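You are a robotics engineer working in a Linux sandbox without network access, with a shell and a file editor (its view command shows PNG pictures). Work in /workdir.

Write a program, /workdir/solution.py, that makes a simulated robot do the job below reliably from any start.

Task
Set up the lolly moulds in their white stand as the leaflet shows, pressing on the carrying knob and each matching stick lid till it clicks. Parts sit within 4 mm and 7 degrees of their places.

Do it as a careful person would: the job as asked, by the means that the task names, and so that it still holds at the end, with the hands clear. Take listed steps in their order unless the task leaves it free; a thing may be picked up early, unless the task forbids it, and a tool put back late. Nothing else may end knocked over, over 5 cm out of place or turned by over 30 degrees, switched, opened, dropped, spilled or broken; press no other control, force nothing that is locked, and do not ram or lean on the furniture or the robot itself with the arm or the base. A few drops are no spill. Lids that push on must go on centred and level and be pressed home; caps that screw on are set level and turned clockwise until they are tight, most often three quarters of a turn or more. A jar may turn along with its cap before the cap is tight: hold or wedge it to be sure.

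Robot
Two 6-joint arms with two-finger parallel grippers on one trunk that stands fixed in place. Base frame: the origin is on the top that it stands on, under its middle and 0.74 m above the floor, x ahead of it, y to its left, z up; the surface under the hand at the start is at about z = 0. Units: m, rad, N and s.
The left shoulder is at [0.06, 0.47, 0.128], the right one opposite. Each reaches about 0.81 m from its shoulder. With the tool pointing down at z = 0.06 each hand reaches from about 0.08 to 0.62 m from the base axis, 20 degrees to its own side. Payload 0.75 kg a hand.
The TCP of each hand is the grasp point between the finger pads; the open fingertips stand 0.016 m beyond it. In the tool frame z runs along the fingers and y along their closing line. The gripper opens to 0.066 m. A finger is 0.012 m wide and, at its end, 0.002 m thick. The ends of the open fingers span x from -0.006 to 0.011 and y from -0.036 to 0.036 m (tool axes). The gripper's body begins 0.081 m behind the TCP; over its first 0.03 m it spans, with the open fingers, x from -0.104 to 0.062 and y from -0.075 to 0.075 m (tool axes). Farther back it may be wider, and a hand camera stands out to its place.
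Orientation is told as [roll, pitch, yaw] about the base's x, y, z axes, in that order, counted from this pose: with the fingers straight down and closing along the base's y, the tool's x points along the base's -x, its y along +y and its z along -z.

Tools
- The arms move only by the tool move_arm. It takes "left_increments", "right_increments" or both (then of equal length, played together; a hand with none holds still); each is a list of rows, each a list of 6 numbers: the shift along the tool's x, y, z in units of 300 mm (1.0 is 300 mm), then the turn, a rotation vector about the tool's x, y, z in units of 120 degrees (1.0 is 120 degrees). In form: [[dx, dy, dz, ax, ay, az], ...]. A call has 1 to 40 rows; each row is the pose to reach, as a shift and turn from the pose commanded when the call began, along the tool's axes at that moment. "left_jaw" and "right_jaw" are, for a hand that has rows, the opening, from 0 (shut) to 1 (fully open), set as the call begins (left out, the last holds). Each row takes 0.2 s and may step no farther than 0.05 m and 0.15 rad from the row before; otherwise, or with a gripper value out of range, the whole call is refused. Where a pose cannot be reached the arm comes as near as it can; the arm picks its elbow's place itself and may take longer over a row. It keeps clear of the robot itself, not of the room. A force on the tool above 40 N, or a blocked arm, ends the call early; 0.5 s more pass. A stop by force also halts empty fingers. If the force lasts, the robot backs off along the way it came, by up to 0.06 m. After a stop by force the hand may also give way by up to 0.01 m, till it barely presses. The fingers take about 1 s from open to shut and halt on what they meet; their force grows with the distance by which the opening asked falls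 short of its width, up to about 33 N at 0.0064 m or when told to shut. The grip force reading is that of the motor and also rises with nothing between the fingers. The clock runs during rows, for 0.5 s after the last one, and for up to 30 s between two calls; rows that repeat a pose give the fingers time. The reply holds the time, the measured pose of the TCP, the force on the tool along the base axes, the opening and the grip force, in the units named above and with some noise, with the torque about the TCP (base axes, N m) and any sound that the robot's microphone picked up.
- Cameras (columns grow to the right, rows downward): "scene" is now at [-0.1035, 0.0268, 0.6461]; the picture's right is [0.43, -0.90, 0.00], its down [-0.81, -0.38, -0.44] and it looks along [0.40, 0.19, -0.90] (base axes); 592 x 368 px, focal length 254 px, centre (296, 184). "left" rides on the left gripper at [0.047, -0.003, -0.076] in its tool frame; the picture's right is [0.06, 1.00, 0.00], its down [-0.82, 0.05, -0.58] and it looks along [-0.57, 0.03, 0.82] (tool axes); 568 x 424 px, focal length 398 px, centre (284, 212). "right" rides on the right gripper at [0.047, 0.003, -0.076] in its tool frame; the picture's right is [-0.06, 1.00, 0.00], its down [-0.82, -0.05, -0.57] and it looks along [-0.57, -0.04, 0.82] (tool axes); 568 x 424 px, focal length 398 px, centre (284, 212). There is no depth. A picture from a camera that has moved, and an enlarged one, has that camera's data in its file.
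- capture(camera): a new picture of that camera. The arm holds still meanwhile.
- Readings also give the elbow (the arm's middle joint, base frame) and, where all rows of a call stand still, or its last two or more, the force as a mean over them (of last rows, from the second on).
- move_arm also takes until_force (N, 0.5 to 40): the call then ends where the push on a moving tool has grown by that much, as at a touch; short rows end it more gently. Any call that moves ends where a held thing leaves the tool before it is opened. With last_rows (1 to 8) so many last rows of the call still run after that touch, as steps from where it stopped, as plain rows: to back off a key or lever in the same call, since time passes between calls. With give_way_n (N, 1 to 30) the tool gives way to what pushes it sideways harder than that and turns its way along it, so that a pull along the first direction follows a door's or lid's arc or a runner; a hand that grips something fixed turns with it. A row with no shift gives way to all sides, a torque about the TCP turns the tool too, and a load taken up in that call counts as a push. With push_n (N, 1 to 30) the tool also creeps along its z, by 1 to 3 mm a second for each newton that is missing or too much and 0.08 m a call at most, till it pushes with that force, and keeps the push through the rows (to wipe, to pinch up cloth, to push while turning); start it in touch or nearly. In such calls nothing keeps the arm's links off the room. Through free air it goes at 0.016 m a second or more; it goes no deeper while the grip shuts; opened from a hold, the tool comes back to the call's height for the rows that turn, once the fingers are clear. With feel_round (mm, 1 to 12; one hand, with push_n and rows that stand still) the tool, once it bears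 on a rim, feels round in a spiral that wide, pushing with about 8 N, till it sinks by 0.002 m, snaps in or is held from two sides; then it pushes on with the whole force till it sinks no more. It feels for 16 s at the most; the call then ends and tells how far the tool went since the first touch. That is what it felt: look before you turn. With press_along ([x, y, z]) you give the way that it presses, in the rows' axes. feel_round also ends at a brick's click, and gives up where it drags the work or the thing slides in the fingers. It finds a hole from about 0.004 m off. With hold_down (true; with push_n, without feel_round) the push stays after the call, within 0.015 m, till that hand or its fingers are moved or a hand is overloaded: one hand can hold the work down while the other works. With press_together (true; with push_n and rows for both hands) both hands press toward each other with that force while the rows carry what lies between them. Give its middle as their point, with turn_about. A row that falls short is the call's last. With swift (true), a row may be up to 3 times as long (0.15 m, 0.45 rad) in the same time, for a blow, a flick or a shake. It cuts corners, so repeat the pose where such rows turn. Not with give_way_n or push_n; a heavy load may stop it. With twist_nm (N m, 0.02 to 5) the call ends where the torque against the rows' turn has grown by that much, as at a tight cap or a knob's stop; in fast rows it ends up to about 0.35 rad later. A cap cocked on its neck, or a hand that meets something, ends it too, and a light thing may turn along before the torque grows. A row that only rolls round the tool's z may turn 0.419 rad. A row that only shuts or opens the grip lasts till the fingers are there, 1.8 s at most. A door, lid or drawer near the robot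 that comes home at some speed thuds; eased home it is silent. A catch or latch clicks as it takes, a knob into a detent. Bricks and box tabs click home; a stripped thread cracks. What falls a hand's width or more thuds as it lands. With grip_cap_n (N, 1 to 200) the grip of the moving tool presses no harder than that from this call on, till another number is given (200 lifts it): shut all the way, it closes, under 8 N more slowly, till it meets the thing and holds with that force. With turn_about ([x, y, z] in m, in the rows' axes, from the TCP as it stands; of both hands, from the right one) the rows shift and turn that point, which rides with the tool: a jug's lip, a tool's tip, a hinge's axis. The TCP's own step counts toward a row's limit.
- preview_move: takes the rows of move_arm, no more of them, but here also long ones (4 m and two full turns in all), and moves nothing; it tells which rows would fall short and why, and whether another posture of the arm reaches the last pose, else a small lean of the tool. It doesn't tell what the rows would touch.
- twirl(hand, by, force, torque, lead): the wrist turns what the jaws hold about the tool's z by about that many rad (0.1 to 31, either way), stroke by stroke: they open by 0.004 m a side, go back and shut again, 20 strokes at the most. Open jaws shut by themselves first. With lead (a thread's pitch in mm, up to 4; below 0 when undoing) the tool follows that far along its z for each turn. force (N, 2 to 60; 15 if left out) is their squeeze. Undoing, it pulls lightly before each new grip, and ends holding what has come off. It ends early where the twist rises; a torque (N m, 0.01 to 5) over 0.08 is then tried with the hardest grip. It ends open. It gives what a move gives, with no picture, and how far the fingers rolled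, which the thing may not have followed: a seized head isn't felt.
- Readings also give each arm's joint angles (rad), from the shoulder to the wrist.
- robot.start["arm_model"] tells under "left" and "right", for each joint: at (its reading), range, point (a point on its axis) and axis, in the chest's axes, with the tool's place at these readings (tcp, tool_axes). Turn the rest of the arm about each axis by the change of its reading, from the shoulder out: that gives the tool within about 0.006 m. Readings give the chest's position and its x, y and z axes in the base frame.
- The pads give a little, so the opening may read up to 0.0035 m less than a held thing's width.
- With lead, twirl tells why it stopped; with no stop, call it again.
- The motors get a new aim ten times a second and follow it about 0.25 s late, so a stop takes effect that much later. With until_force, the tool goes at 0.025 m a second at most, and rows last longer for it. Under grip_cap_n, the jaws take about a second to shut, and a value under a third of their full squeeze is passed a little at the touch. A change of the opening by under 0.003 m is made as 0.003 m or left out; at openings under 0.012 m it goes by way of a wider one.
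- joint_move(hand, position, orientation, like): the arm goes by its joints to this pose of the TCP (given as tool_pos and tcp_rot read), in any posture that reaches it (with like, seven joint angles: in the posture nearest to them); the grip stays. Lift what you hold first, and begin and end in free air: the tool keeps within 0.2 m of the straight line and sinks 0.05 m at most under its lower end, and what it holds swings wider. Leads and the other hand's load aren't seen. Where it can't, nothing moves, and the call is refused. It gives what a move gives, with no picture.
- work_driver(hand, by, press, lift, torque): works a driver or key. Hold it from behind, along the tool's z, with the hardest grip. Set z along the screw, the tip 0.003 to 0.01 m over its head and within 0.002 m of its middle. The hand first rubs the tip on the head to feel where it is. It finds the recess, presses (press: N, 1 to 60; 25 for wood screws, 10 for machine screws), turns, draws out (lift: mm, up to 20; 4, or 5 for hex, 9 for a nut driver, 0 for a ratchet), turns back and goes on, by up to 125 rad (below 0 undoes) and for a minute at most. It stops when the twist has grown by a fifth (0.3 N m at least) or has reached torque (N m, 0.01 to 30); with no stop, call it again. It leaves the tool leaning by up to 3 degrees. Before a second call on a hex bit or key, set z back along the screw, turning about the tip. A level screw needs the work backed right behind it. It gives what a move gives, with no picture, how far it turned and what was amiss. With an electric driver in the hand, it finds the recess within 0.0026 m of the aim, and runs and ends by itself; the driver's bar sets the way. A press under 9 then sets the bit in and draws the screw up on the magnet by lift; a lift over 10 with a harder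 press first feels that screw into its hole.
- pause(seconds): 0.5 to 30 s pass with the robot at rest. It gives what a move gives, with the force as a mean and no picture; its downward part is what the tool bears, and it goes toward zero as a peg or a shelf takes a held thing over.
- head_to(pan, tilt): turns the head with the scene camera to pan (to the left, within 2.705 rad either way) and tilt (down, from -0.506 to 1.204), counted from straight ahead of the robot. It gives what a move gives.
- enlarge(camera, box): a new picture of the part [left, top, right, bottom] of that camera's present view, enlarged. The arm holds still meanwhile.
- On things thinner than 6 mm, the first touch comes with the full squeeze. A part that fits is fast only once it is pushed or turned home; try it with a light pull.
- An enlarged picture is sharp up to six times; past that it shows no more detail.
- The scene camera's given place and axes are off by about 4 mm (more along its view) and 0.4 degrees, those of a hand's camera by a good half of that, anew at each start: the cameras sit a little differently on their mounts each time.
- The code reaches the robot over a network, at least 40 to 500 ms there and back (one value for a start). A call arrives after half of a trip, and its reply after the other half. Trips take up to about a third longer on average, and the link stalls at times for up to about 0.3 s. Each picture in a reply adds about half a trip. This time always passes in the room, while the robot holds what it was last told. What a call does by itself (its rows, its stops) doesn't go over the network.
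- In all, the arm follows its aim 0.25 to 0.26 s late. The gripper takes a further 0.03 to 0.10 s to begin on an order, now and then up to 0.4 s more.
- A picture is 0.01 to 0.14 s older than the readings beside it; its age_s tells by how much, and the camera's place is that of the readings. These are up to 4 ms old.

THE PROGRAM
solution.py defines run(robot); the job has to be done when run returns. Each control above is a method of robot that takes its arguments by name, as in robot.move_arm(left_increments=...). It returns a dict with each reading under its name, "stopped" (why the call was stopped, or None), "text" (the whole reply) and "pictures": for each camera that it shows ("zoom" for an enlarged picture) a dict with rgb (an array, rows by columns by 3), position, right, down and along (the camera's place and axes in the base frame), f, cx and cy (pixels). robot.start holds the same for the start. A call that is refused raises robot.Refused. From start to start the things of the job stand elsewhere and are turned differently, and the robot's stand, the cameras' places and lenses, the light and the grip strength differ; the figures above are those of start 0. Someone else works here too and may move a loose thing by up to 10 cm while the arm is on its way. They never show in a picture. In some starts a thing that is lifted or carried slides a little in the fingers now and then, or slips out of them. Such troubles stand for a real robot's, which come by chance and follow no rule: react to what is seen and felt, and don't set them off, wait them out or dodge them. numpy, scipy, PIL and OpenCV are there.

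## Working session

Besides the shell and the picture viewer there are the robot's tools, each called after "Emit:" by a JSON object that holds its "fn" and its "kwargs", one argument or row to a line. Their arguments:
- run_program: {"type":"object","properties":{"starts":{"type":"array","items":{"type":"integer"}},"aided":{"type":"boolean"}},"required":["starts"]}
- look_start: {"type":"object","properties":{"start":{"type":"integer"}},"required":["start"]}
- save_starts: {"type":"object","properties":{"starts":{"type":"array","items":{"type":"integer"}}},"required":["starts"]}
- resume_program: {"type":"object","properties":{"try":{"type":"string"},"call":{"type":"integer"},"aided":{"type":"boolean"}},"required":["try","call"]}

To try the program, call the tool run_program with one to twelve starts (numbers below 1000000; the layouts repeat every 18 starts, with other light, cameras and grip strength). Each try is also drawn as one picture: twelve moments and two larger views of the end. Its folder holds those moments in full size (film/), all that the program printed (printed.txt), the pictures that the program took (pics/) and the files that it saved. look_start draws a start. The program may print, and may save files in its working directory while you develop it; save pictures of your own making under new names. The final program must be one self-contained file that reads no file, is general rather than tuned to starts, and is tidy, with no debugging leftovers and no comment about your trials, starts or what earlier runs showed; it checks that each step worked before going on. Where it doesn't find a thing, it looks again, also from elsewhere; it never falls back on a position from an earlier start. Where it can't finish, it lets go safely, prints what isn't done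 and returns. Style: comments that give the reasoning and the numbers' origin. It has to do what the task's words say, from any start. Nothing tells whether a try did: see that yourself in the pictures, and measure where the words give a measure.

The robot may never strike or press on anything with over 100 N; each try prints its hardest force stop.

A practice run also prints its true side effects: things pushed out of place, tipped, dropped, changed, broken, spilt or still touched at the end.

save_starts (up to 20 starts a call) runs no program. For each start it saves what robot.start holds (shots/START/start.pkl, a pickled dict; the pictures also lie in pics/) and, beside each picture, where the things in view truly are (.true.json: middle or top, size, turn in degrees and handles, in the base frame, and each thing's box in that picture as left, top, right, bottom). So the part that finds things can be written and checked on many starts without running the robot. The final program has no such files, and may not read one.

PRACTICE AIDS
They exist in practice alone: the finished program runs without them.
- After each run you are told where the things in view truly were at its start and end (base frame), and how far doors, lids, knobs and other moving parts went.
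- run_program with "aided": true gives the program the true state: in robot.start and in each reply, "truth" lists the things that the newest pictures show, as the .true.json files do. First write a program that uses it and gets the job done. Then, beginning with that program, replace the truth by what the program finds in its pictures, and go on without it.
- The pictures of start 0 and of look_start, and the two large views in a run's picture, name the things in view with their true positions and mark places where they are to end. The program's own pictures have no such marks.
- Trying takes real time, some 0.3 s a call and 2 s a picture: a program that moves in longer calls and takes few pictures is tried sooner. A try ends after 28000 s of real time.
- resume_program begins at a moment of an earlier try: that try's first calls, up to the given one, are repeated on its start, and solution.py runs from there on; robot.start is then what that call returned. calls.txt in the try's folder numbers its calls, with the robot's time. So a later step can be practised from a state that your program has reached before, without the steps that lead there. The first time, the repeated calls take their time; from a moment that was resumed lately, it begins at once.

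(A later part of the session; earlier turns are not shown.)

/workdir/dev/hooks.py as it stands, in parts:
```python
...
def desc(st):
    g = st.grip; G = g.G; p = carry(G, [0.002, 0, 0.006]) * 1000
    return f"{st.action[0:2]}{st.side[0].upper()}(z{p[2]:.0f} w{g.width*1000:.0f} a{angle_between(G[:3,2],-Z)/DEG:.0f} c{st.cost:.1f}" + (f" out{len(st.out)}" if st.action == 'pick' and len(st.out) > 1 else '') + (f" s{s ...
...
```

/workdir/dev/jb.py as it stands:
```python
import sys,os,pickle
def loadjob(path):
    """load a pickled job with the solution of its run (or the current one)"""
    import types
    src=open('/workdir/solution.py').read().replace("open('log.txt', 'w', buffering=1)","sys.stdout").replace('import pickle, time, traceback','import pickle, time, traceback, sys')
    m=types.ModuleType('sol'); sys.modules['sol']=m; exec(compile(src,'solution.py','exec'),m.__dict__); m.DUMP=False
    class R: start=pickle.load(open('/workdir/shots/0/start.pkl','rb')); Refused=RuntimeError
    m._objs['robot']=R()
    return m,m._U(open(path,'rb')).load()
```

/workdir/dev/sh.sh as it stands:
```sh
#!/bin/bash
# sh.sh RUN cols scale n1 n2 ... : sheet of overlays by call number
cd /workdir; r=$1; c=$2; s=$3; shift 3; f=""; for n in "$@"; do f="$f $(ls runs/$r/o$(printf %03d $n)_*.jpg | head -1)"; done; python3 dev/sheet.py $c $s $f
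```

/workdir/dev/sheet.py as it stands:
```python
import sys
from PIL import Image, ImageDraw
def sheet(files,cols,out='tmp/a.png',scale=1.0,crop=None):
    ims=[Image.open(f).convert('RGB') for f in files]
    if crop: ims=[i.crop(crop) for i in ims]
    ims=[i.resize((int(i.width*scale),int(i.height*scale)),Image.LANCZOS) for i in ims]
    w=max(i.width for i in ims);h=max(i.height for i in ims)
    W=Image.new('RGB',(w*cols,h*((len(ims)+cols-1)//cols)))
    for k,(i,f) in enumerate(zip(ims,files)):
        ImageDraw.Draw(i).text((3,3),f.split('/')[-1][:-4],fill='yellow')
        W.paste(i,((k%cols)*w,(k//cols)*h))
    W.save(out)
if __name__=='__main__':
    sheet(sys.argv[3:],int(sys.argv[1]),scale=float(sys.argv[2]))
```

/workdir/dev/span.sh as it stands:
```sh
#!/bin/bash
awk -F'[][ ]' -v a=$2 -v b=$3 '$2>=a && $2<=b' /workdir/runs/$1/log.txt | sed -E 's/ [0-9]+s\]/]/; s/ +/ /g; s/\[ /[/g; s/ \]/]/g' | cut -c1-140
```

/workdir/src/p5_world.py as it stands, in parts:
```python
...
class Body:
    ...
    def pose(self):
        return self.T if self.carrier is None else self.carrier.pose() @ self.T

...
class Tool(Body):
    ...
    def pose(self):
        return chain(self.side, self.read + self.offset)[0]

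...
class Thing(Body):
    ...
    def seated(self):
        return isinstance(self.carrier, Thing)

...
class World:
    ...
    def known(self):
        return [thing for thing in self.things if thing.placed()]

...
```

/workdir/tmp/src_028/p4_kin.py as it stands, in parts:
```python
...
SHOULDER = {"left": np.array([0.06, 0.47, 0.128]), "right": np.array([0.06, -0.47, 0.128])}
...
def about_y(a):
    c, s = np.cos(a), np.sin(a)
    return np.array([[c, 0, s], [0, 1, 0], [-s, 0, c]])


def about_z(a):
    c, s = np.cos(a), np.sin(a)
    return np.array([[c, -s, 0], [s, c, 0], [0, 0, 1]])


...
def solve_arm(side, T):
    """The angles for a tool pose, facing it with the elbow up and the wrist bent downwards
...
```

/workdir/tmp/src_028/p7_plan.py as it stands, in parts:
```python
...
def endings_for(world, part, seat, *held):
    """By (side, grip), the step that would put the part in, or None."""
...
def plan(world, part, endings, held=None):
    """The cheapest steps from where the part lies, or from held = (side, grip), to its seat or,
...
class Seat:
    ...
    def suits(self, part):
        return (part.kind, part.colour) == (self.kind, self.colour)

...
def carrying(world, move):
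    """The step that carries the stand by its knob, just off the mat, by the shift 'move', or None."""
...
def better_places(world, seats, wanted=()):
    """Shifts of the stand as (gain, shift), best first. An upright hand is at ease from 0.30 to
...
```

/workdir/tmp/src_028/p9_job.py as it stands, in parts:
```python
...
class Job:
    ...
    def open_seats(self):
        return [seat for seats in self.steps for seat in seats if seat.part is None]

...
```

View /workdir/tmp/a.png

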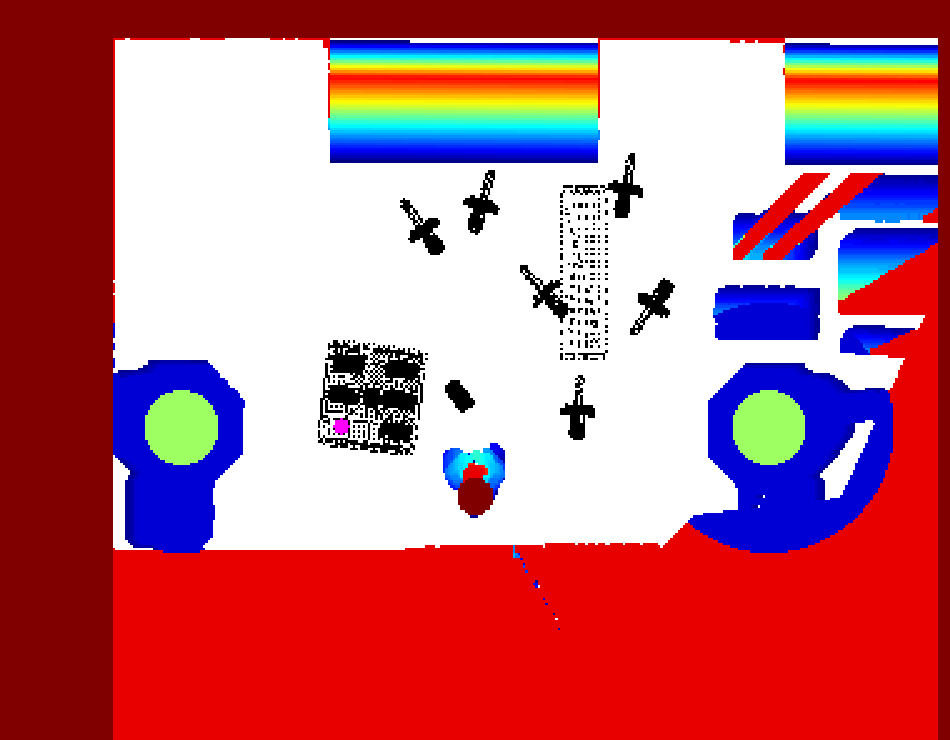

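```bash
cd /workdir; export OMP_NUM_THREADS=1; cat > tmp/t10.py <<'E'
import sys,time; sys.path[:0]=['dev']
from jb import *
import numpy as np, cv2
m,job=loadjob('runs/028_start47/j0378.pkl'); w=job.world; np.set_printoptions(precision=3,suppress=True)
print(w.relief.walls)
for away in (0.24,0.256,0.274,0.29,0.3,0.32):
  o=[]
  for z in (0.08,0.15,0.2):
    q=m.solve_arm('left',m.pose(m.about_z(-1.57)@m.TOOL_DOWN,(0.06,0.47-away,z)))
    c=m.SHOULDER['left']+m.about_z(q[0])@m.about_y(q[1])@(m.UPPER_ARM*m.Z); o.append(round(1000*(w.relief.walls[1]-c[1]-m.CORNER_RADIUS)))
  print(away,o)
import glob
for f in sorted(glob.glob('runs/028_start45/j0*.pkl'))[3:11]:
    m,job=loadjob(f); w=job.world; np.set_printoptions(precision=3,suppress=True)
    seat=job.open_seats()[0]; print(f[-9:],seat,seat.pose()[:3,3],'stand',w.stand.pose()[:3,3],'carries',job.carries, [a.part() and str(a.part()) for a in job.arms.values()])
    if f[-9:] in('j0080.pkl','j0164.pkl') or all(a.part() is None for a in job.arms.values()) and len(job.open_seats())==11:
      parts=[t for t in w.known() if seat.suits(t) and not t.seated()]
      if parts:
        E=m.endings_for(w,parts[0],seat); print(sorted({m.desc(s) for s in E.values() if s}))
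        for part in parts: print([m.desc(s) for s in m.plan(w,part,E)])
        print([(round(g,1),mv[:2],bool(m.carrying(w,mv))) for g,mv in m.better_places(w,job.open_seats())[:25]])
E
python3 tmp/t10.py; dev/span.sh 028_start45 200 242 | cut -c1-200
```

```text
[np.float64(0.6850000000000003), np.float64(0.5800000000000002)]
0.24 [-14, -43, -52]
0.256 [2, -28, -37]
0.274 [19, -10, -20]
0.29 [34, 5, -5]
0.3 [43, 15, 5]
0.32 [61, 34, 24]
j0080.pkl teal mould [ 0.425 -0.051  0.006] stand [ 0.37  -0.015  0.   ] carries 0 [None, None]
['puR(z75 w24 a0 c2.1)', 'puR(z75 w24 a0 c2.7)', 'puR(z75 w24 a15 c0.9)', 'puR(z75 w24 a15 c1.5)', 'puR(z75 w24 a15 c1.6)', 'puR(z75 w24 a15 c1.9)', 'puR(z75 w24 a15 c3.1)', 'puR(z75 w24 a15 c4.7 s12)', 'puR(z75 w24 a30 c2.0)', 'puR(z75 w24 a30 c2.3)', 'puR(z75 w24 a30 c2.6)', 'puR(z75 w24 a30 c2.7)', 'puR(z76 w24 a45 c3.5 s12)', 'puR(z76 w24 a45 c3.7)', 'puR(z76 w24 a45 c4.0)', 'puR(z76 w24 a45 c4.1 s12)', 'puR(z76 w24 a45 c4.5 s12)']
['piL(z24 w22 a45 c3.4 out2)', 'taR(z75 w24 a15 c3.9)', 'puR(z75 w24 a15 c1.9)']
['piL(z24 w22 a45 c3.6 out2)', 'taR(z75 w24 a15 c3.9)', 'puR(z75 w24 a15 c1.9)']
[(np.float64(0.5), array([-0.06, -0.08]), False), (np.float64(0.5), array([-0.08, -0.08]), False), (np.float64(0.4), array([-0.04,  0.  ]), False), (np.float64(0.4), array([-0.04, -0.08]), False), (np.float64(0.4), array([-0.04, -0.1 ]), False), (np.float64(0.4), array([-0.06, -0.1 ]), False), (np.float64(0.2), array([-0.02, -0.1 ]), False), (np.float64(0.2), array([-0.08, -0.06]), False), (np.float64(0.1), array([-0.06, -0.06]), False), (np.float64(0.1), array([-0.06,  0.  ]), False), (np.float64(0.1), array([-0.02, -0.08]), False), (np.float64(0.0), array([-0.1 , -0.06]), False), (np.float64(0.0), array([-0.02, -0.12]), False), (np.float64(-0.0), array([-0.04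, -0.06]), False), (np.float64(-0.1), array([-0.08,  0.  ]), False), (np.float64(-0.2), array([ 0.  , -0.12]), False), (np.float64(-0.3), array([ 0. , -0.1]), False), (np.float64(-0.3), array([-0.04,  0.02]), True), (np.float64(-0.5), array([-0.06,  0.02]), False), (np.float64(-0.5), array([-0.04, -0.02]), False), (np.float64(-0.5), array([-0.08, -0.02]), False), (np.float64(-0.5), array([-0.08,  0.02]), False), (np.float64(-0.5), array([-0.06, -0.02]), False), (np.float64(-0.5), array([-0.1,  0. ]), False), (np.float64(-0.5), array([-0.02,  0.02]), True)]
j0094.pkl teal mould [ 0.425 -0.051  0.006] stand [ 0.37  -0.015  0.   ] carries 0 ['teal mould', None]
j0108.pkl teal mould [ 0.425 -0.051  0.006] stand [ 0.37  -0.015  0.   ] carries 0 [None, 'teal mould']
j0164.pkl yellow mould [ 0.374 -0.062  0.006] stand [ 0.369 -0.019  0.   ] carries 0 [None, None]
['puL(z75 w24 a30 c4.9)', 'puL(z75 w24 a30 c5.2)', 'puL(z75 w24 a30 c5.5 s12)', 'puL(z75 w24 a30 c6.1 s12)', 'puL(z75 w24 a30 c6.3 s12)', 'puL(z75 w24 a30 c6.3 s24)', 'puL(z76 w24 a45 c4.4)', 'puL(z76 w24 a45 c6.3)', 'puL(z76 w24 a45 c6.8 s12)', 'puL(z76 w24 a45 c7.6 s12)', 'puL(z76 w24 a45 c9.0 s24)', 'puR(z75 w24 a0 c1.3)', 'puR(z75 w24 a0 c1.6)', 'puR(z75 w24 a15 c2.0 s12)', 'puR(z75 w24 a15 c2.3 s12)', 'puR(z75 w24 a15 c2.6 s12)', 'puR(z75 w24 a15 c3.2 s12)', 'puR(z75 w24 a15 c3.5 s12)', 'puR(z75 w24 a30 c3.7 s12)', 'puR(z75 w24 a30 c4.0 s12)', 'puR(z75 w24 a30 c4.1 s12)', 'puR(z75 w24 a30 c4.2 s12)', 'puR(z75 w24 a30 c4.3 s12)', 'puR(z75 w24 a30 c4.5 s12)', 'puR(z76 w24 a45 c4.3 s12)', 'puR(z76 w24 a45 c5.3 s12)', 'puR(z76 w24 a45 c5.6 s12)', 'puR(z76 w24 a45 c5.7 s12)', 'puR(z76 w24 a45 c5.8 s12)', 'puR(z76 w24 a45 c6.2 s12)']
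['piL(z76 w24 a45 c3.2 out2)', 'puL(z76 w24 a45 c4.4)']
['piL(z75 w24 a30 c2.6 out2)', 'puL(z75 w24 a30 c4.9)']
[(np.float64(0.9), array([-0.06, -0.08]), False), (np.float64(0.8), array([-0.04, -0.08]), False), (np.float64(0.8), array([-0.08, -0.08]), False), (np.float64(0.7), array([-0.04, -0.1 ]), False), (np.float64(0.7), array([-0.06, -0.1 ]), False), (np.float64(0.6), array([-0.06, -0.06]), False), (np.float64(0.6), array([-0.08, -0.06]), False), (np.float64(0.6), array([-0.04,  0.  ]), False), (np.float64(0.6), array([-0.02, -0.1 ]), False), (np.float64(0.5), array([-0.02, -0.08]), False), (np.float64(0.5), array([-0.04, -0.06]), False), (np.float64(0.4), array([-0.04,  0.02]), True), (np.float64(0.4), array([-0.1 , -0.06]), False), (np.float64(0.4), array([-0.06,  0.  ]), False), (np.float64(0.3), array([-0.02, -0.12]), False), (np.float64(0.3), array([-0.02,  0.02]), True), (np.float64(0.2), array([-0.06,  0.02]), False), (np.float64(0.2), array([-0.08,  0.  ]), False), (np.float64(0.2), array([ 0.  , -0.12]), False), (np.float64(0.1), array([ 0. , -0.1]), False), (np.float64(0.0), array([-0.08,  0.02]), False), (np.float64(-0.0), array([-0.02, -0.06]), False), (np.float64(-0.0), array([-0.08, -0.04]), False), (np.float64(-0.1), array([-0.06, -0.04]), False), (np.float64(-0.1), array([ 0.  , -0.08]), False)]
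j0178.pkl yellow mould [ 0.373 -0.062  0.006] stand [ 0.369 -0.019  0.   ] carries 0 ['yellow mould', None]
j0182.pkl yellow mould [ 0.373 -0.062  0.006] stand [ 0.369 -0.019  0.   ] carries 0 [None, None]
['puL(z75 w24 a30 c4.9)', 'puL(z75 w24 a30 c5.2)', 'puL(z75 w24 a30 c5.5 s12)', 'puL(z75 w24 a30 c6.1 s12)', 'puL(z75 w24 a30 c6.3 s12)', 'puL(z75 w24 a30 c6.3 s24)', 'puL(z76 w24 a45 c4.4)', 'puL(z76 w24 a45 c6.3)', 'puL(z76 w24 a45 c6.8 s12)', 'puL(z76 w24 a45 c7.6 s12)', 'puL(z76 w24 a45 c8.9 s24)', 'puR(z75 w24 a0 c1.3)', 'puR(z75 w24 a0 c1.6)', 'puR(z75 w24 a15 c2.0 s12)', 'puR(z75 w24 a15 c2.3 s12)', 'puR(z75 w24 a15 c2.6 s12)', 'puR(z75 w24 a15 c3.2 s12)', 'puR(z75 w24 a15 c3.4)', 'puR(z75 w24 a15 c3.5 s12)', 'puR(z75 w24 a30 c3.6 s12)', 'puR(z75 w24 a30 c3.9 s12)', 'puR(z75 w24 a30 c4.0 s12)', 'puR(z75 w24 a30 c4.2 s12)', 'puR(z75 w24 a30 c4.4 s12)', 'puR(z76 w24 a45 c4.1)', 'puR(z76 w24 a45 c5.4 s24)', 'puR(z76 w24 a45 c5.7 s12)', 'puR(z76 w24 a45 c5.8 s12)', 'puR(z76 w24 a45 c6.2 s12)']
['piL(z76 w24 a45 c3.2 out2)', 'puL(z76 w24 a45 c4.4)']
[(np.float64(0.9), array([-0.06, -0.08]), False), (np.float64(0.8), array([-0.04, -0.08]), False), (np.float64(0.8), array([-0.08, -0.08]), False), (np.float64(0.7), array([-0.04, -0.1 ]), False), (np.float64(0.6), array([-0.06, -0.1 ]), False), (np.float64(0.6), array([-0.06, -0.06]), False), (np.float64(0.6), array([-0.04,  0.  ]), False), (np.float64(0.6), array([-0.08, -0.06]), False), (np.float64(0.5), array([-0.02, -0.1 ]), False), (np.float64(0.5), array([-0.02, -0.08]), False), (np.float64(0.5), array([-0.04,  0.02]), True), (np.float64(0.5), array([-0.04, -0.06]), False), (np.float64(0.4), array([-0.1 , -0.06]), False), (np.float64(0.3), array([-0.06,  0.  ]), False), (np.float64(0.3), array([-0.02, -0.12]), False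), (np.float64(0.3), array([-0.02,  0.02]), True), (np.float64(0.3), array([-0.06,  0.02]), False), (np.float64(0.2), array([-0.08,  0.  ]), False), (np.float64(0.2), array([ 0.  , -0.12]), False), (np.float64(0.1), array([ 0. , -0.1]), False), (np.float64(0.1), array([-0.08,  0.02]), False), (np.float64(-0.0), array([-0.02, -0.06]), False), (np.float64(-0.1), array([-0.08, -0.04]), False), (np.float64(-0.1), array([-0.06, -0.04]), False), (np.float64(-0.1), array([ 0.  , -0.08]), False)]
j0194.pkl yellow mould [ 0.373 -0.062  0.006] stand [ 0.369 -0.019  0.   ] carries 0 ['yellow mould', None]
j0198.pkl yellow mould [ 0.373 -0.062  0.006] stand [ 0.369 -0.019  0.   ] carries 0 [None, None]
['puL(z75 w24 a30 c4.9)', 'puL(z75 w24 a30 c5.2)', 'puL(z75 w24 a30 c5.5 s12)', 'puL(z75 w24 a30 c6.1 s12)', 'puL(z75 w24 a30 c6.3 s12)', 'puL(z75 w24 a30 c6.3 s24)', 'puL(z76 w24 a45 c4.4)', 'puL(z76 w24 a45 c6.3)', 'puL(z76 w24 a45 c6.8 s12)', 'puL(z76 w24 a45 c7.6 s12)', 'puL(z76 w24 a45 c8.9 s24)', 'puR(z75 w24 a0 c1.3)', 'puR(z75 w24 a0 c1.5)', 'puR(z75 w24 a0 c1.6)', 'puR(z75 w24 a15 c2.0 s12)', 'puR(z75 w24 a15 c2.2)', 'puR(z75 w24 a15 c2.6 s12)', 'puR(z75 w24 a15 c3.2 s12)', 'puR(z75 w24 a15 c3.4)', 'puR(z75 w24 a15 c3.5 s12)', 'puR(z75 w24 a30 c3.5 s12)', 'puR(z75 w24 a30 c3.8 s12)', 'puR(z75 w24 a30 c3.8)', 'puR(z75 w24 a30 c3.9 s12)', 'puR(z75 w24 a30 c4.1 s12)', 'puR(z75 w24 a30 c4.4 s12)', 'puR(z76 w24 a45 c3.9)', 'puR(z76 w24 a45 c5.4 s24)', 'puR(z76 w24 a45 c5.6 s12)', 'puR(z76 w24 a45 c5.7 s12)', 'puR(z76 w24 a45 c5.8 s12)', 'puR(z76 w24 a45 c6.2 s12)']
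['piL(z76 w24 a45 c3.2 out2)', 'puL(z76 w24 a45 c4.4)']
[(np.float64(0.9), array([-0.06, -0.08]), False), (np.float64(0.8), array([-0.04, -0.08]), False), (np.float64(0.8), array([-0.08, -0.08]), False), (np.float64(0.7), array([-0.04, -0.1 ]), False), (np.float64(0.7), array([-0.06, -0.1 ]), False), (np.float64(0.6), array([-0.06, -0.06]), False), (np.float64(0.6), array([-0.08, -0.06]), False), (np.float64(0.6), array([-0.04,  0.  ]), False), (np.float64(0.6), array([-0.02, -0.1 ]), False), (np.float64(0.5), array([-0.02, -0.08]), False), (np.float64(0.5), array([-0.04,  0.02]), True), (np.float64(0.5), array([-0.04, -0.06]), False), (np.float64(0.4), array([-0.1 , -0.06]), False), (np.float64(0.3), array([-0.06,  0.  ]), False), (np.float64(0.3), array([-0.02, -0.12]), False), (np.float64(0.3), array([-0.02,  0.02]), True), (np.float64(0.3), array([-0.06,  0.02]), False), (np.float64(0.2), array([-0.08,  0.  ]), False), (np.float64(0.2), array([ 0.  , -0.12]), False), (np.float64(0.1), array([ 0. , -0.1]), False), (np.float64(0.1), array([-0.08,  0.02]), False), (np.float64(-0.0), array([-0.02, -0.06]), False), (np.float64(-0.0), array([-0.08, -0.04]), False), (np.float64(-0.1), array([-0.06, -0.04]), False), (np.float64(-0.1), array([ 0.  , -0.08]), False)]
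[202] look scene 14 S 
[202] search scene [('yellow mould', array([250., 272., 43.]))]
[202] yellow mould piL(z76 w24 a45 c3.2 out2) [250. 272. 43.]
[203] mv l len 37 err [-0.3 -1.1 1.2] 0.4deg F [-4. 7.7 -1.3]
[204] look left 2 yellow mould: 0.98 [-1.6 -0. -0.1][0.7 0.1 -1.]
[205] mv l len 57 err [1.1 -0.2 -0.7] 0.4deg F [2.4 -7.7 -1.5]
[206] look left 1 yellow mould: 1.00 [0.2 -0.5 -0.1][-0. 0. -0.1]
[211] mv l len 32 err [-1.6 0.3 0.3] 0.2deg F [2.9 -5.9 -1.7]
[213] jaws l 0 -> 22.6
[214] mv l len 65 err [0.5 1.1 1.4] 0.3deg F [-2.6 6.9 -1.7]
[215] look left 1 yellow mould: 0.96 [0.5 -0.2 1.9][0. -0.3 0.1]
[215] yellow mould puL(z77 w24 a45 c4.6) [250. 243. 100.]
[216] mv l len 313 err [2. 0.9 2.6] 0.5deg F [7.4 -10.4 1.5]
[217] look left 6 S yellow mould: 0.81 [-0.1 -0. 0.6][0. 0.1 -0.]
[218] mv l len 73 err [1.2 0.1 1.] 0.2deg F [-1.7 1.5 0.9]
[219] look left 4 S yellow mould: 0.85 [-0. 0.1 0.3][-0. 0.1 -0.1]
[220] look scene 3 S yellow mould: 0.93 [0.7 -0.2 -0.8][0.1 -0. 0.]
[221] mv l len 15 err [3.8 0.2 12.4] 1.6deg F [8.2 -9.6 3.2]
[222] look left 3 S yellow mould: 0.93 [-0. -0. 0.1][-0. 0. 0.]
[223] look scene 3 S yellow mould: 0.91 [0. -0.1 -0.][0.1 -0. 0.]
[224] mv l len 12 err [4.7 -0.1 11.] 1.7deg F [0. 4.3 8.7]
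[225] mv l len 12 err [4.8 -0.3 10.5] 2.0deg F [2.1 2.4 14.3]
[225] SETBACK something is in the way of the left hand
[226] jaws l 0 -> 22.6
[227] mv l len 3 err [-0.9 4.5 -18.3] 2.3deg F [-4.4 5.8 0.4]
[228] look left 5 S yellow mould: 0.94 [-0.1 0. -0.1][-0.1 -0. 0.]
[228] yellow mould puL(z76 w24 a45 c7.7) [370. -56. 93.]
[229] mv l len 89 err [-9.2 -2.2 -24.] 3.7deg F [0.3 -0.8 -4.4]
[230] look left 3 S yellow mould: 0.82 [0. 0. -0.][-0. 0. -0.]
[231] mv l len 46 err [-0.7 1.3 -6.] 0.8deg F [0.4 -1.6 2.6]
[232] look left 4 S white stand: 1.00 MOVED [-1.8 2.2 -0.][-0. 0. 1.]; yellow mould: 0.98 [-0. -0. 0.1][0. 0. -0.]
[233] look scene 3 S yellow mould: 0.98 [0. -0. -0.][0. -0. -0.]
[234] mv l len 8 err [-1.6 -0.3 -1.1] 0.4deg F [6.3 -7.3 -1.1]
[235] mv l len 12 err [4.9 -1.9 10.] 1.4deg F [8.5 -9.3 3.1]
[236] look left 3 S yellow mould: 0.79 [-0. -0. 0.1][-0. 0. 0.]
[237] look scene 3 S yellow mould: 0.82 [0. -0. -0.1][0. -0. 0.]
[238] mv l len 10 err [5. -1.8 9.8] 1.8deg F [6.3 -5.1 9.4]
[239] mv l len 11 err [4.8 -1.8 9.8] 1.7deg F [8.3 -8.9 11.2]
[239] SETBACK something is in the way of the left hand
[240] jaws l 0 -> 22.6
[241] mv l len 3 err [-1.8 -0.2 -3.] 0.8deg F [-0.6 1.3 5.7]
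[242] look left 4 S yellow mould: 0.80 [-0. 0. 0.][-0. 0. -0.]
[242] yellow mould puL(z77 w24 a45 c10.7) [368. -59. 109.]
```

```bash
cd /workdir; dev/sh.sh 028_start45 3 0.9 219 220 222 223 228 237; dev/span.sh 028_start45 174 178 | cut -c1-200
```

```text
[174] mv l len 4 err [0.5 -0.5 -1.1] 0.1deg F [6.9 -11.3 0.6]
[175] mv l len 30 err [0.5 0.2 -0.2] 0.2deg F [6.3 -9.1 -0.3]
[176] jaws l 0 -> 22.6
[177] mv l len 68 err [-0.1 1.4 -0.4] 0.0deg F [-5.8 8.5 -2.7]
[178] look left 1 yellow mould: 0.88 [-0.9 -0.3 0.5][0.8 0. 1.2]
[178] LAY yellow mould
```

View /workdir/tmp/a.png

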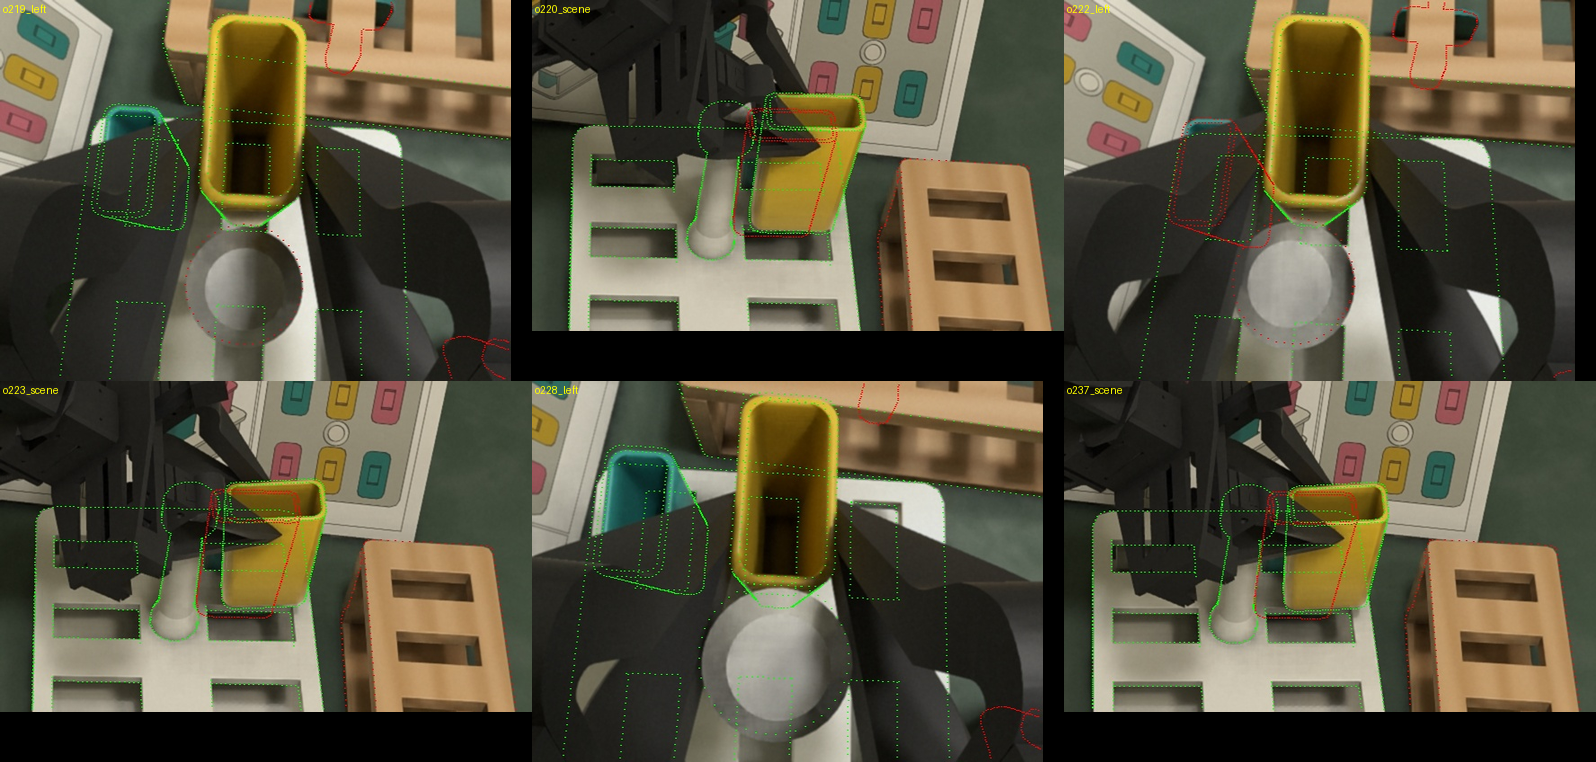

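```bash
cd /workdir; python3 dev/summ.py 028_start{43,44,46,48,49,50,51,52,53,54} | tr '\n' '|' | sed 's/|==/\n==/g; s/ in click/ c/g'; echo; python3 tmp/t7.py runs/028_* 2>&1 | tail -12; cat tmp/t7.py | head -20
```

```text
== 028_start43 |25 wK piR taL puL .S c20|83 pM piL puL .SR in|125 yM piL puL ,s ,SR in|187 tM piL puL .SR in|228 tM piL puL ,s ,sR in|302 yM piL puL .sR in|344 pM piL puL .SR in|392 pL piR taL puL .S c18|453 yL piR taL puL .S c20|516 tL piR taL puL ,sr .S c19|599 tL piL taR taL puL .sr ,S c18|698 yL piL|707 LAY yellow lid search715scene[(yellowlid,([128,-91,16]))]|715 yL piR !718:yellow lid has been moved!|722 yL piR taL puL .S c16|781 pL piR taL puL .S c20
== 028_start44 |25 wK piR taL puL .S c14|77 tM piL puL ,SR in|124 yM piL puL ,SR in|168 pM piL puL .SR in|214 pM piL puLa15 ,SR in|259 yM piL puL .SR in|303 tM piL puL .SR in|347 tL piR taL puL .S c14|408 yL piR taL taR puRa47 .S c21|482 pL piR taL puL .S c18|541 pL piR taL puL .S c14|601 tL piR taL puL .S c21|658 yL piR|668 LAY yellow lid search676scene[(yellowlid,([152,22,17]))]|676 yL piR taL puL .S c13
== 028_start46 |25 wK piR taL puL .sR c22|84 tM piL puL .SR in|130 yM piL puL .SR in|171 pM piL puL ,SR in|211 pM piL puL ,SR in|252 yM piL puL ,sR in|301 tM piL puL .sR in|347 tL piR taL puL .sR c17|417 yL piR taL puL .S c15|478 pL piR taL lost495:yellow lid puL ,S c22 search542scene[(yellowlid,([120,-40,16]))]|542 pL piL puLa30 .S c18|584 yL piR taL puL ,sr .S c22|671 tL piR taL puL .sR c14
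== 028_start48 |25 wK piR taL puLa15 .S c21|83 pM piR puRa31 .SR in|124 yM piL puLa16 .s ,s ,s regain199[ 0.3 -0.1 -1.7] [ 1.1 -1.2 0.3] ,s .sr regain241[ 46.5 -0.5 -84.7] [ 0.2 86.2 0.1] regain246[-25.4 -5.6 91.2] [ -4.8 -69.9 -4.9] !246:yellow mould doesn't find its opening! regain250[-37.7 6.8 -11.4] [ -2.4 -32.1 4.7] puL .sR in|290 tM piL puL .SR in|337 tM piL puLa31 .SR in|378 yM piL puLa16 .sr .SR in|442 pM piL puLa16 .SR in|485 pL piR taL taR puR ,S c18|560 yL piR taL puL .sR c24|626 tL piR taL puL .S c17|689 tL piR taL puLa30 .S c15|746 yL piR taL puL ,sr .S c21|826 pL piR taL puL .sr ,sr .sR c14
== 028_start49 |25 wK piR taL puL .S c18|79 tM piL puL .SR in|121 yM piL puL .SR in|167 pM piL puL ,SR in|214 pM piL puLa15 .SR in|260 yM piL puL ,sR in|309 tM piL puL .SR in|353 tL piR taL puL .S c18|410 yL piR taL puL .S c22|466 pL piR taL puL .sR c13|535 pL piL taR taL puL .S c16|614 yL piR taL puL .S c20|672 tL piR taL puL .S c18
== 028_start50 |25 wK piR taL puL .S c20|78 tM piL puL regain94[-2.4 1.2 1.9] [-0.3 -1.2 -1.1] ,SR in|129 yM piL puL .SR in|172 pM piL puL .s ,sR in|232 pM piL puL ,SR in|274 yM piL puL ,sR in|319 tM piL puLa51 ,s ,s ,s ,s ,s !431:teal mould doesn't find its opening! puLa32 ,SR in|465 tL piR taL puL .S c19|530 yL piL taR puRa30 .S c19|583 pL piR taL puL .S c19|638 pL piR taL puL .S c20|696 yL piL taR taL puL .sR c20|777 tL piR taL regain789[-2.3 -0.4 11.7] [ 0.3 -25.5 -0.5] !789:teal lid has slid! taL puL .S c23
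== 028_start51 |25 wK piR taL puL .S c22|80 tM piL puL .SR in|129 yM piL puL .sR in|174 pM piL puL ,SR in|218 pM piL puL ,s .SR in|281 yM piL puL ,sR in|325 tM piL puL ,SR in|370 tL piR taL puL .S c19|428 yL piR taL puL .S c21|490 pL piR taL puL .S c21|553 pL piR taL puL .S c21|613 yL piL|621 LAY yellow lid search629scene[(yellowlid,False)] search634scene[(yellowlid,([159,91,16]))]|634 yL piR taL puL !666:stick of the yellow lid has met something! puL .S c20|700 tL piL taR taL puL ,S c19
== 028_start52  lost25:yellow lid search25scene[(yellowlid,([416,-19,16]))]|25 wK piR lost27:white knob !27:white knob isn't where it was! search31scene[(whiteknob,([98,-65,15]))]|31 wK piR !33:white knob has been moved!|37 wK piR taL lost51:yellow mould,pink mould,teal lid !60:fingers shut to 0 mm on the white knob! taL puL ,sr ,S c23 search135scene[(yellowmould,([121,147,43])),(pinkmould,([198,69,42])),(teallid,([250,-6,16]))]|135 CARRY caL(z92 w28 a0 c0.0) [-0.1 0.1 0. ]|149 tM piL puL ,SR in|196 yM piL puL .sR in|243 pM piL puL ,sR in|284 pM piL puL .SR in|328 yM piL puL ,SR in|374 tM piL puLa30 .SR in|419 tL piR lost436:yellow lid taL regain441[9.8 0.4 1.9] [ -0.7 -15.3 -1.2] !441:teal lid has slid!|443 LAY teal lid search452scene[(teallid,([95,-191,17])),(yellowlid,([411,-27,16]))]|452 tL piR !454:teal lid has been moved!|458 tL piR taL puL .sr .S c13|534 yL piR taL puL .S c22|588 pL piR taL puL .S c22|654 pL piR taL puL .S c18|715 yL piR taL puL .S c14|781 tL piL taR taL puL .S c16|861 CARRY caL(z92 w28 a0 c0.0) [ 0.1 -0.1 -0. ]
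== 028_start53 |25 wK piR taL puL .S c22|81 pM piL|92 LAY pink mould search100scene[(pinkmould,([249,28,42]))]|100 pM piR puRa30 ,SR in|146 yM piL puL .Sr ,SR in|219 tM piL puL ,sR in|266 tM piL puL ,SR in|310 yM piL puL .sR in|351 pM piL puL .SR in|399 pL piR taL puLa16 .S c20|462 yL piR taL puL .S c15|523 tL piR taL puL .S c12|583 tL piR taL puL .S c18|640 yL piR taL puL .S c17|707 pL piR taL puL .S c14
== 028_start54 |25 wK piL taR taL puL .sR c19|97 tM piL puL .sR in|142 yM piL puL .sR in|184 pM piL puL .SR in|227 pM piL puL ,sR in|273 yM piL puL .sR in|314 tM piL puL ,SR in|360 tL piR taL puL .S c21|422 yL piR taL puL .sR c14|483 pL piR taL puL .S c18|540 pL piR taL puL .S c19|598 tL piR taL puL .S c20|654 CARRY caL(z92 w28 a0 c0.0) [0. 0. 0.]|670 yL piL|679 LAY yellow lid search687scene[(yellowlid,([134,-90,16]))]|687 yL piR taL puL .S c13|751 CARRY caL(z92 w28 a0 c0.0) [ 0. -0. -0.]|
  min inset at dip [0, 1, 2, 3] 0.0/0 0.0/0 0.0/0 0.0/0 0.0/0
  z at dip [-4, -3, -2, -1.5, -1, 0] 0.0/0 0.0/0 0.0/0 0.0/0 0.0/0 0.0/0 0.0/0
  z after [-4, -3, -2, -1.5, -1, 0] 0.0/0 0.0/0 0.0/0 0.0/0 0.0/0 0.0/0 0.0/0
  F dip [0, 1.5, 3, 5] 0.0/0 0.0/0 0.0/0 0.0/0 0.0/0
mould 0 0
  max inset after [-3, -2, -1, 0, 1] 0.0/0 0.0/0 0.0/0 0.0/0 0.0/0 0.0/0
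  x after [-5, -3, -2, -1, 0, 1] 0.0/0 0.0/0 0.0/0 0.0/0 0.0/0 0.0/0 0.0/0
  y after [-5, -3, -2, -1, 0, 1] 0.0/0 0.0/0 0.0/0 0.0/0 0.0/0 0.0/0 0.0/0
  min inset at dip [0, 1, 2, 3] 0.0/0 0.0/0 0.0/0 0.0/0 0.0/0
  z at dip [-4, -3, -2, -1.5, -1, 0] 0.0/0 0.0/0 0.0/0 0.0/0 0.0/0 0.0/0 0.0/0
  z after [-4, -3, -2, -1.5, -1, 0] 0.0/0 0.0/0 0.0/0 0.0/0 0.0/0 0.0/0 0.0/0
  F dip [0, 1.5, 3, 5] 0.0/0 0.0/0 0.0/0 0.0/0 0.0/0
import re,glob,numpy as np,sys,collections
rows=[]
for f in sorted(sum([glob.glob('runs/%s_*/log.txt'%r) for r in sys.argv[1:]],[])):
    if f[5:16] in('026_start20','026_start35'): continue
    cur=None
    for l in open(f):
        m=re.search(r'(lid|mould|knob) pu[LR]',l)
        if m: kind=m.group(1)
        m=re.search(r'(DIP|SINK) (True|False) \[([^\]]*)\] -> \[([^\]]*)\].*F \[([^\]]*)\]',l)
        if m:
            a,b,F=[np.array(list(map(float,m.group(k).split()))) for k in (3,4,5)]
            if m.group(1)=='DIP': cur=dict(run=f[5:8],kind=kind,dip=b,Fd=F[2],ok=False,dok=m.group(2)=='True'); rows.append(cur)
            else: cur.update(s0=a,s1=b)
        if cur and 'ENTERED' in l: cur['ok']=True
def tab(name,v,key,edges):
    x=np.array([key(r) for r in v]); ok=np.array([r['ok'] for r in v]); k=np.digitize(x,edges)
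    print(' ',name,edges,' '.join(f'{ok[k==i].sum()}/{(k==i).sum()}' for i in range(len(edges)+1)))
for kind,runs in (('lid',('023','026','027')),('mould',('027',))):
    v=[r for r in rows if r['kind']==kind and 's0' in r and r['run'] in runs]; print(kind,sum(r['ok'] for r in v),len(v))
    tab('max inset after',v,lambda r:r['s0'][:2].max(),[-3,-2,-1,0,1])
```

```bash
cd /workdir; grep -h "survey" runs/028_*/log.txt | cut -c1-170; dev/span.sh 028_start52 0 66 | grep -v " mv " | cut -c1-260
```

```text
[21 85s] survey: missing [] [-0.1  0.8 -1.2 -0.6  1.9 -0.4] [-0.8 -0.  -0.6  2.4  3.4  3.4] walls [np.float64(0.7250000000000003), np.float64(0.7750000000000004)]
[21 107s] survey: missing [] [ 1.4  0.1 -0.2 -2.   2.3 -2.3] [-0.2 -1.1  0.8  3.9 -1.   2.2] walls [np.float64(0.6750000000000003), np.float64(0.6300000000000002)]
[21 111s] survey: missing [] [-0.2 -0.6  0.7  0.7  0.6 -0.7] [ 0.  -0.7  0.8  1.6 -0.9  1.7] walls [np.float64(0.6750000000000003), np.float64(0.5850000000000002)]
[21 93s] survey: missing [] [-0.6  0.5 -0.3  4.2  1.5 -0.6] [ 1.4 -0.2  0.1  0.1 -2.4  1.5] walls [np.float64(0.7250000000000003), np.float64(0.6400000000000002)]
[21 118s] survey: missing [] [-1.7  0.8 -0.9  4.1  0.   1.1] [ 0.7  0.1 -0.3 -2.3  0.7 -4.7] walls [np.float64(0.6850000000000003), np.float64(0.5800000000000002)]
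[21 112s] survey: missing [] [-0.3  0.4 -0.7  0.5  0.9 -1.8] [ 1.  -0.3  0.5 -1.4 -0.3 -0.3] walls [np.float64(0.6800000000000003), np.float64(0.5800000000000002)]
[21 112s] survey: missing [] [-1.4  0.2 -0.1  4.1  0.2  0. ] [ 1.  -0.1  0.4 -2.2  0.1  3.4] walls [np.float64(0.7250000000000003), np.float64(0.6300000000000002)]
[21 107s] survey: missing [] [-0.8  0.9 -1.2  3.7  1.1  3.4] [ 1.5  0.2  0.1 -3.  -2.5 -1. ] walls [np.float64(0.7250000000000003), np.float64(0.7350000000000003)]
[21 99s] survey: missing [] [ 1.1 -0.6  0.6 -5.2 -1.4 -2.4] [-0.3  0.9 -1.1 -1.   2.   2.6] walls [np.float64(0.7300000000000003), np.float64(0.7250000000000003)]
[21 103s] survey: missing [] [ 2.5 -2.6  3.5 -3.2 -1.8  2.3] [ 0.4  1.6 -2.5  2.1  2.   4. ] walls [np.float64(0.7550000000000003), np.float64(0.6500000000000002)]
[21 55s] survey: missing [] [-0.9 -0.   0.3  1.7 -0.3 -3. ] [-0.8 -0.1 -0.2  2.2  1.6  1.5] walls [np.float64(0.7250000000000003), np.float64(0.6800000000000003)]
[21 73s] survey: missing [] [-1.2  1.1 -1.4  2.9  0.6  0.1] [-0.8 -0.5  0.3  2.6 -0.2  4.5] walls [np.float64(0.7350000000000003), np.float64(0.7850000000000004)]
[21] survey: missing [] [2.5 -2.6 3.5 -3.2 -1.8 2.3] [0.4 1.6 -2.5 2.1 2. 4.] walls [np.float64(0.7550000000000003), np.float64(0.6500000000
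[25] look scene 14 S yellow lid LOST
[25] search scene [('yellow lid', array([416., -19., 16.]))]
[25] white knob piR(z38 w18 a90 c0.6) [96. -65. 19.]
[27] look right 0 white knob LOST
[27] SETBACK the white knob isn't where it was
[31] look scene 13 S 
[31] search scene [('white knob', array([98., -65., 15.]))]
[31] white knob piR(z54 w18 a90 c0.9) [98. -65. 15.]
[33] look right 2 white knob: 0.99 [-15.3 -2.7 0.1][-0.5 0.4 -1.]
[33] SETBACK the white knob has been moved
[37] look scene 13 S white knob: unseen
[37] white knob piR(z24 w20 a90 c0.9) [83. -68. 15.]
[39] look right 2 white knob: 0.97 [1.3 0.9 0.4][-0.8 0.3 0.2]
[41] look right 1 white knob: 0.92 [-0.1 0.1 -0.3][0.1 -0.2 -0.1]
[44] jaws r 0 -> 18.2
[46] look right 2 white knob: 0.96 [0.8 0. 1.2][0. -0.1 0.1]
[46] white knob taL(z92 w28 a0 c3.4) [83. -66. 102.]
[48] look right 4 white knob: 0.89 [0. 0.1 -0.4][-0.1 0. 0.1]; teal mould: 0.89 MOVED [-10.6 2.8 0.][-0.2 0.2 -0.3]; yellow mould: 0.93 MOVE
[50] look right 5 S white knob: 0.91 [0. 0. -0.2][-0.1 0. 0.]
[51] look left 0 white knob: unseen; yellow mould LOST; pink mould LOST; teal lid LOST
[51] regain white knob False [0. 0. 0.] [0. 0. 0.]
[53] look left 0 white knob: unseen
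[60] jaws l 0 -> 0.0
[60] SETBACK the fingers shut to 0 mm on the white knob
[61] jaws l 0.042 -> 41.6
[62] jaws r 0 -> 18.2
[64] look right 4 S white knob: 0.91 MOVED [3.6 -0.3 0.9][-0.3 -2. -1.]
[64] white knob taL(z92 w28 a0 c3.4) [208. -15. 172.]
```

```bash
cd /workdir; cat dev/mkworld.py; ls runs/028_start52/pics | head -30 | tr '\n' ' '; ls runs/028_start52/pics/*true* 2>/dev/null | head -2; head -c 600 runs/028_start52/pics/010_left.json; echo; head -c 600 runs/028_start52/pics/005_zoom.json; head -8 runs/028_start52/calls.txt | cut -c1-150; ls runs | tr '\n' ' '
```

```text
import sys; sys.path[:0]=['dev']
from det import *
def _state(w): return dict(P=w.P.astype(np.float32), mounts=w.mounts, bodies=[(None if b.T is None else b.T.copy(), w.bodies.index(b.carrier) if b.carrier else None) for b in w.bodies], tools={s: (t.read.copy(), t.offset.copy()) for s, t in w.tools.items()})
for s in map(int,sys.argv[1:]):
    W,v,hs=getviews(f'runs/007_start{s}',s)
    for t,T in zip(W.things,pickle.load(open(f'tmp/found{s}.pkl','rb'))):
        if T is not None: W.put(t,T)
    W.calibrate([v]+hs)
    for h in hs: W.search(h,[v]+hs)
    W.enter(v); W.relief.leaflets=find_leaflets(v,W.known()); W.relief.walls=find_walls(v)
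    for h in [v]+hs: W.enter(h); W.relief.carve(h,W.known())
    print(s,[str(t) for t in W.things if t.T is None])
    pickle.dump(dict(world=_state(W), carved=W.relief.carved, leaflets=W.relief.leaflets, walls=W.relief.walls),open(f'tmp/w/{s}.pkl','wb'))
000_left.json 000_left.png 000_right.json 000_right.png 000_scene.json 000_scene.png 005_zoom.json 005_zoom.png 006_zoom.json 006_zoom.png 007_zoom.json 007_zoom.png 008_zoom.json 008_zoom.png 010_left.json 010_left.png 013_left.json 013_left.png 016_left.json 016_left.png 020_right.json 020_right.png 022_right.json 022_right.png 025_right.json 025_right.png 028_zoom.json 028_zoom.png 030_zoom.json 030_zoom.png {"position": [0.2574, 0.3437, 0.3539], "right": [0.484, 0.8751, -0.0022], "down": [0.7156, -0.3943, 0.5766], "along": [0.5037, -0.2807, -0.817], "f": 398.4, "cx": 284.0, "cy": 212.0, "age_s": 0.106}
{"position": [-0.0902, 0.0084, 0.6537], "right": [0.1188, -0.9929, 0.0], "down": [-0.8356, -0.0999, -0.5401], "along": [0.5363, 0.0641, -0.8416], "f": 557.8, "cx": 592.0, "cy": 368.0, "age_s": 0.118}1 3.3 s move_arm
2 7.0 s move_arm
3 8.2 s head_to
4 8.4 s enlarge
5 8.7 s enlarge
6 8.9 s enlarge
7 9.2 s enlarge
8 11.3 s move_arm
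023_start19 023_start21 023_start26 023_start28 023_start29 023_start30 023_start31 023_start32 025_start0 026_start20 026_start23 026_start25 026_start27 026_start30 026_start31 026_start33 026_start34 026_start35 026_start36 026_start37 026_start39 027_start20 027_start35 027_start37 027_start38 027_start39 027_start40 027_start41 027_start42 028_start43 028_start44 028_start45 028_start46 028_start47 028_start48 028_start49 028_start50 028_start51 028_start52 028_start53 028_start54 
```

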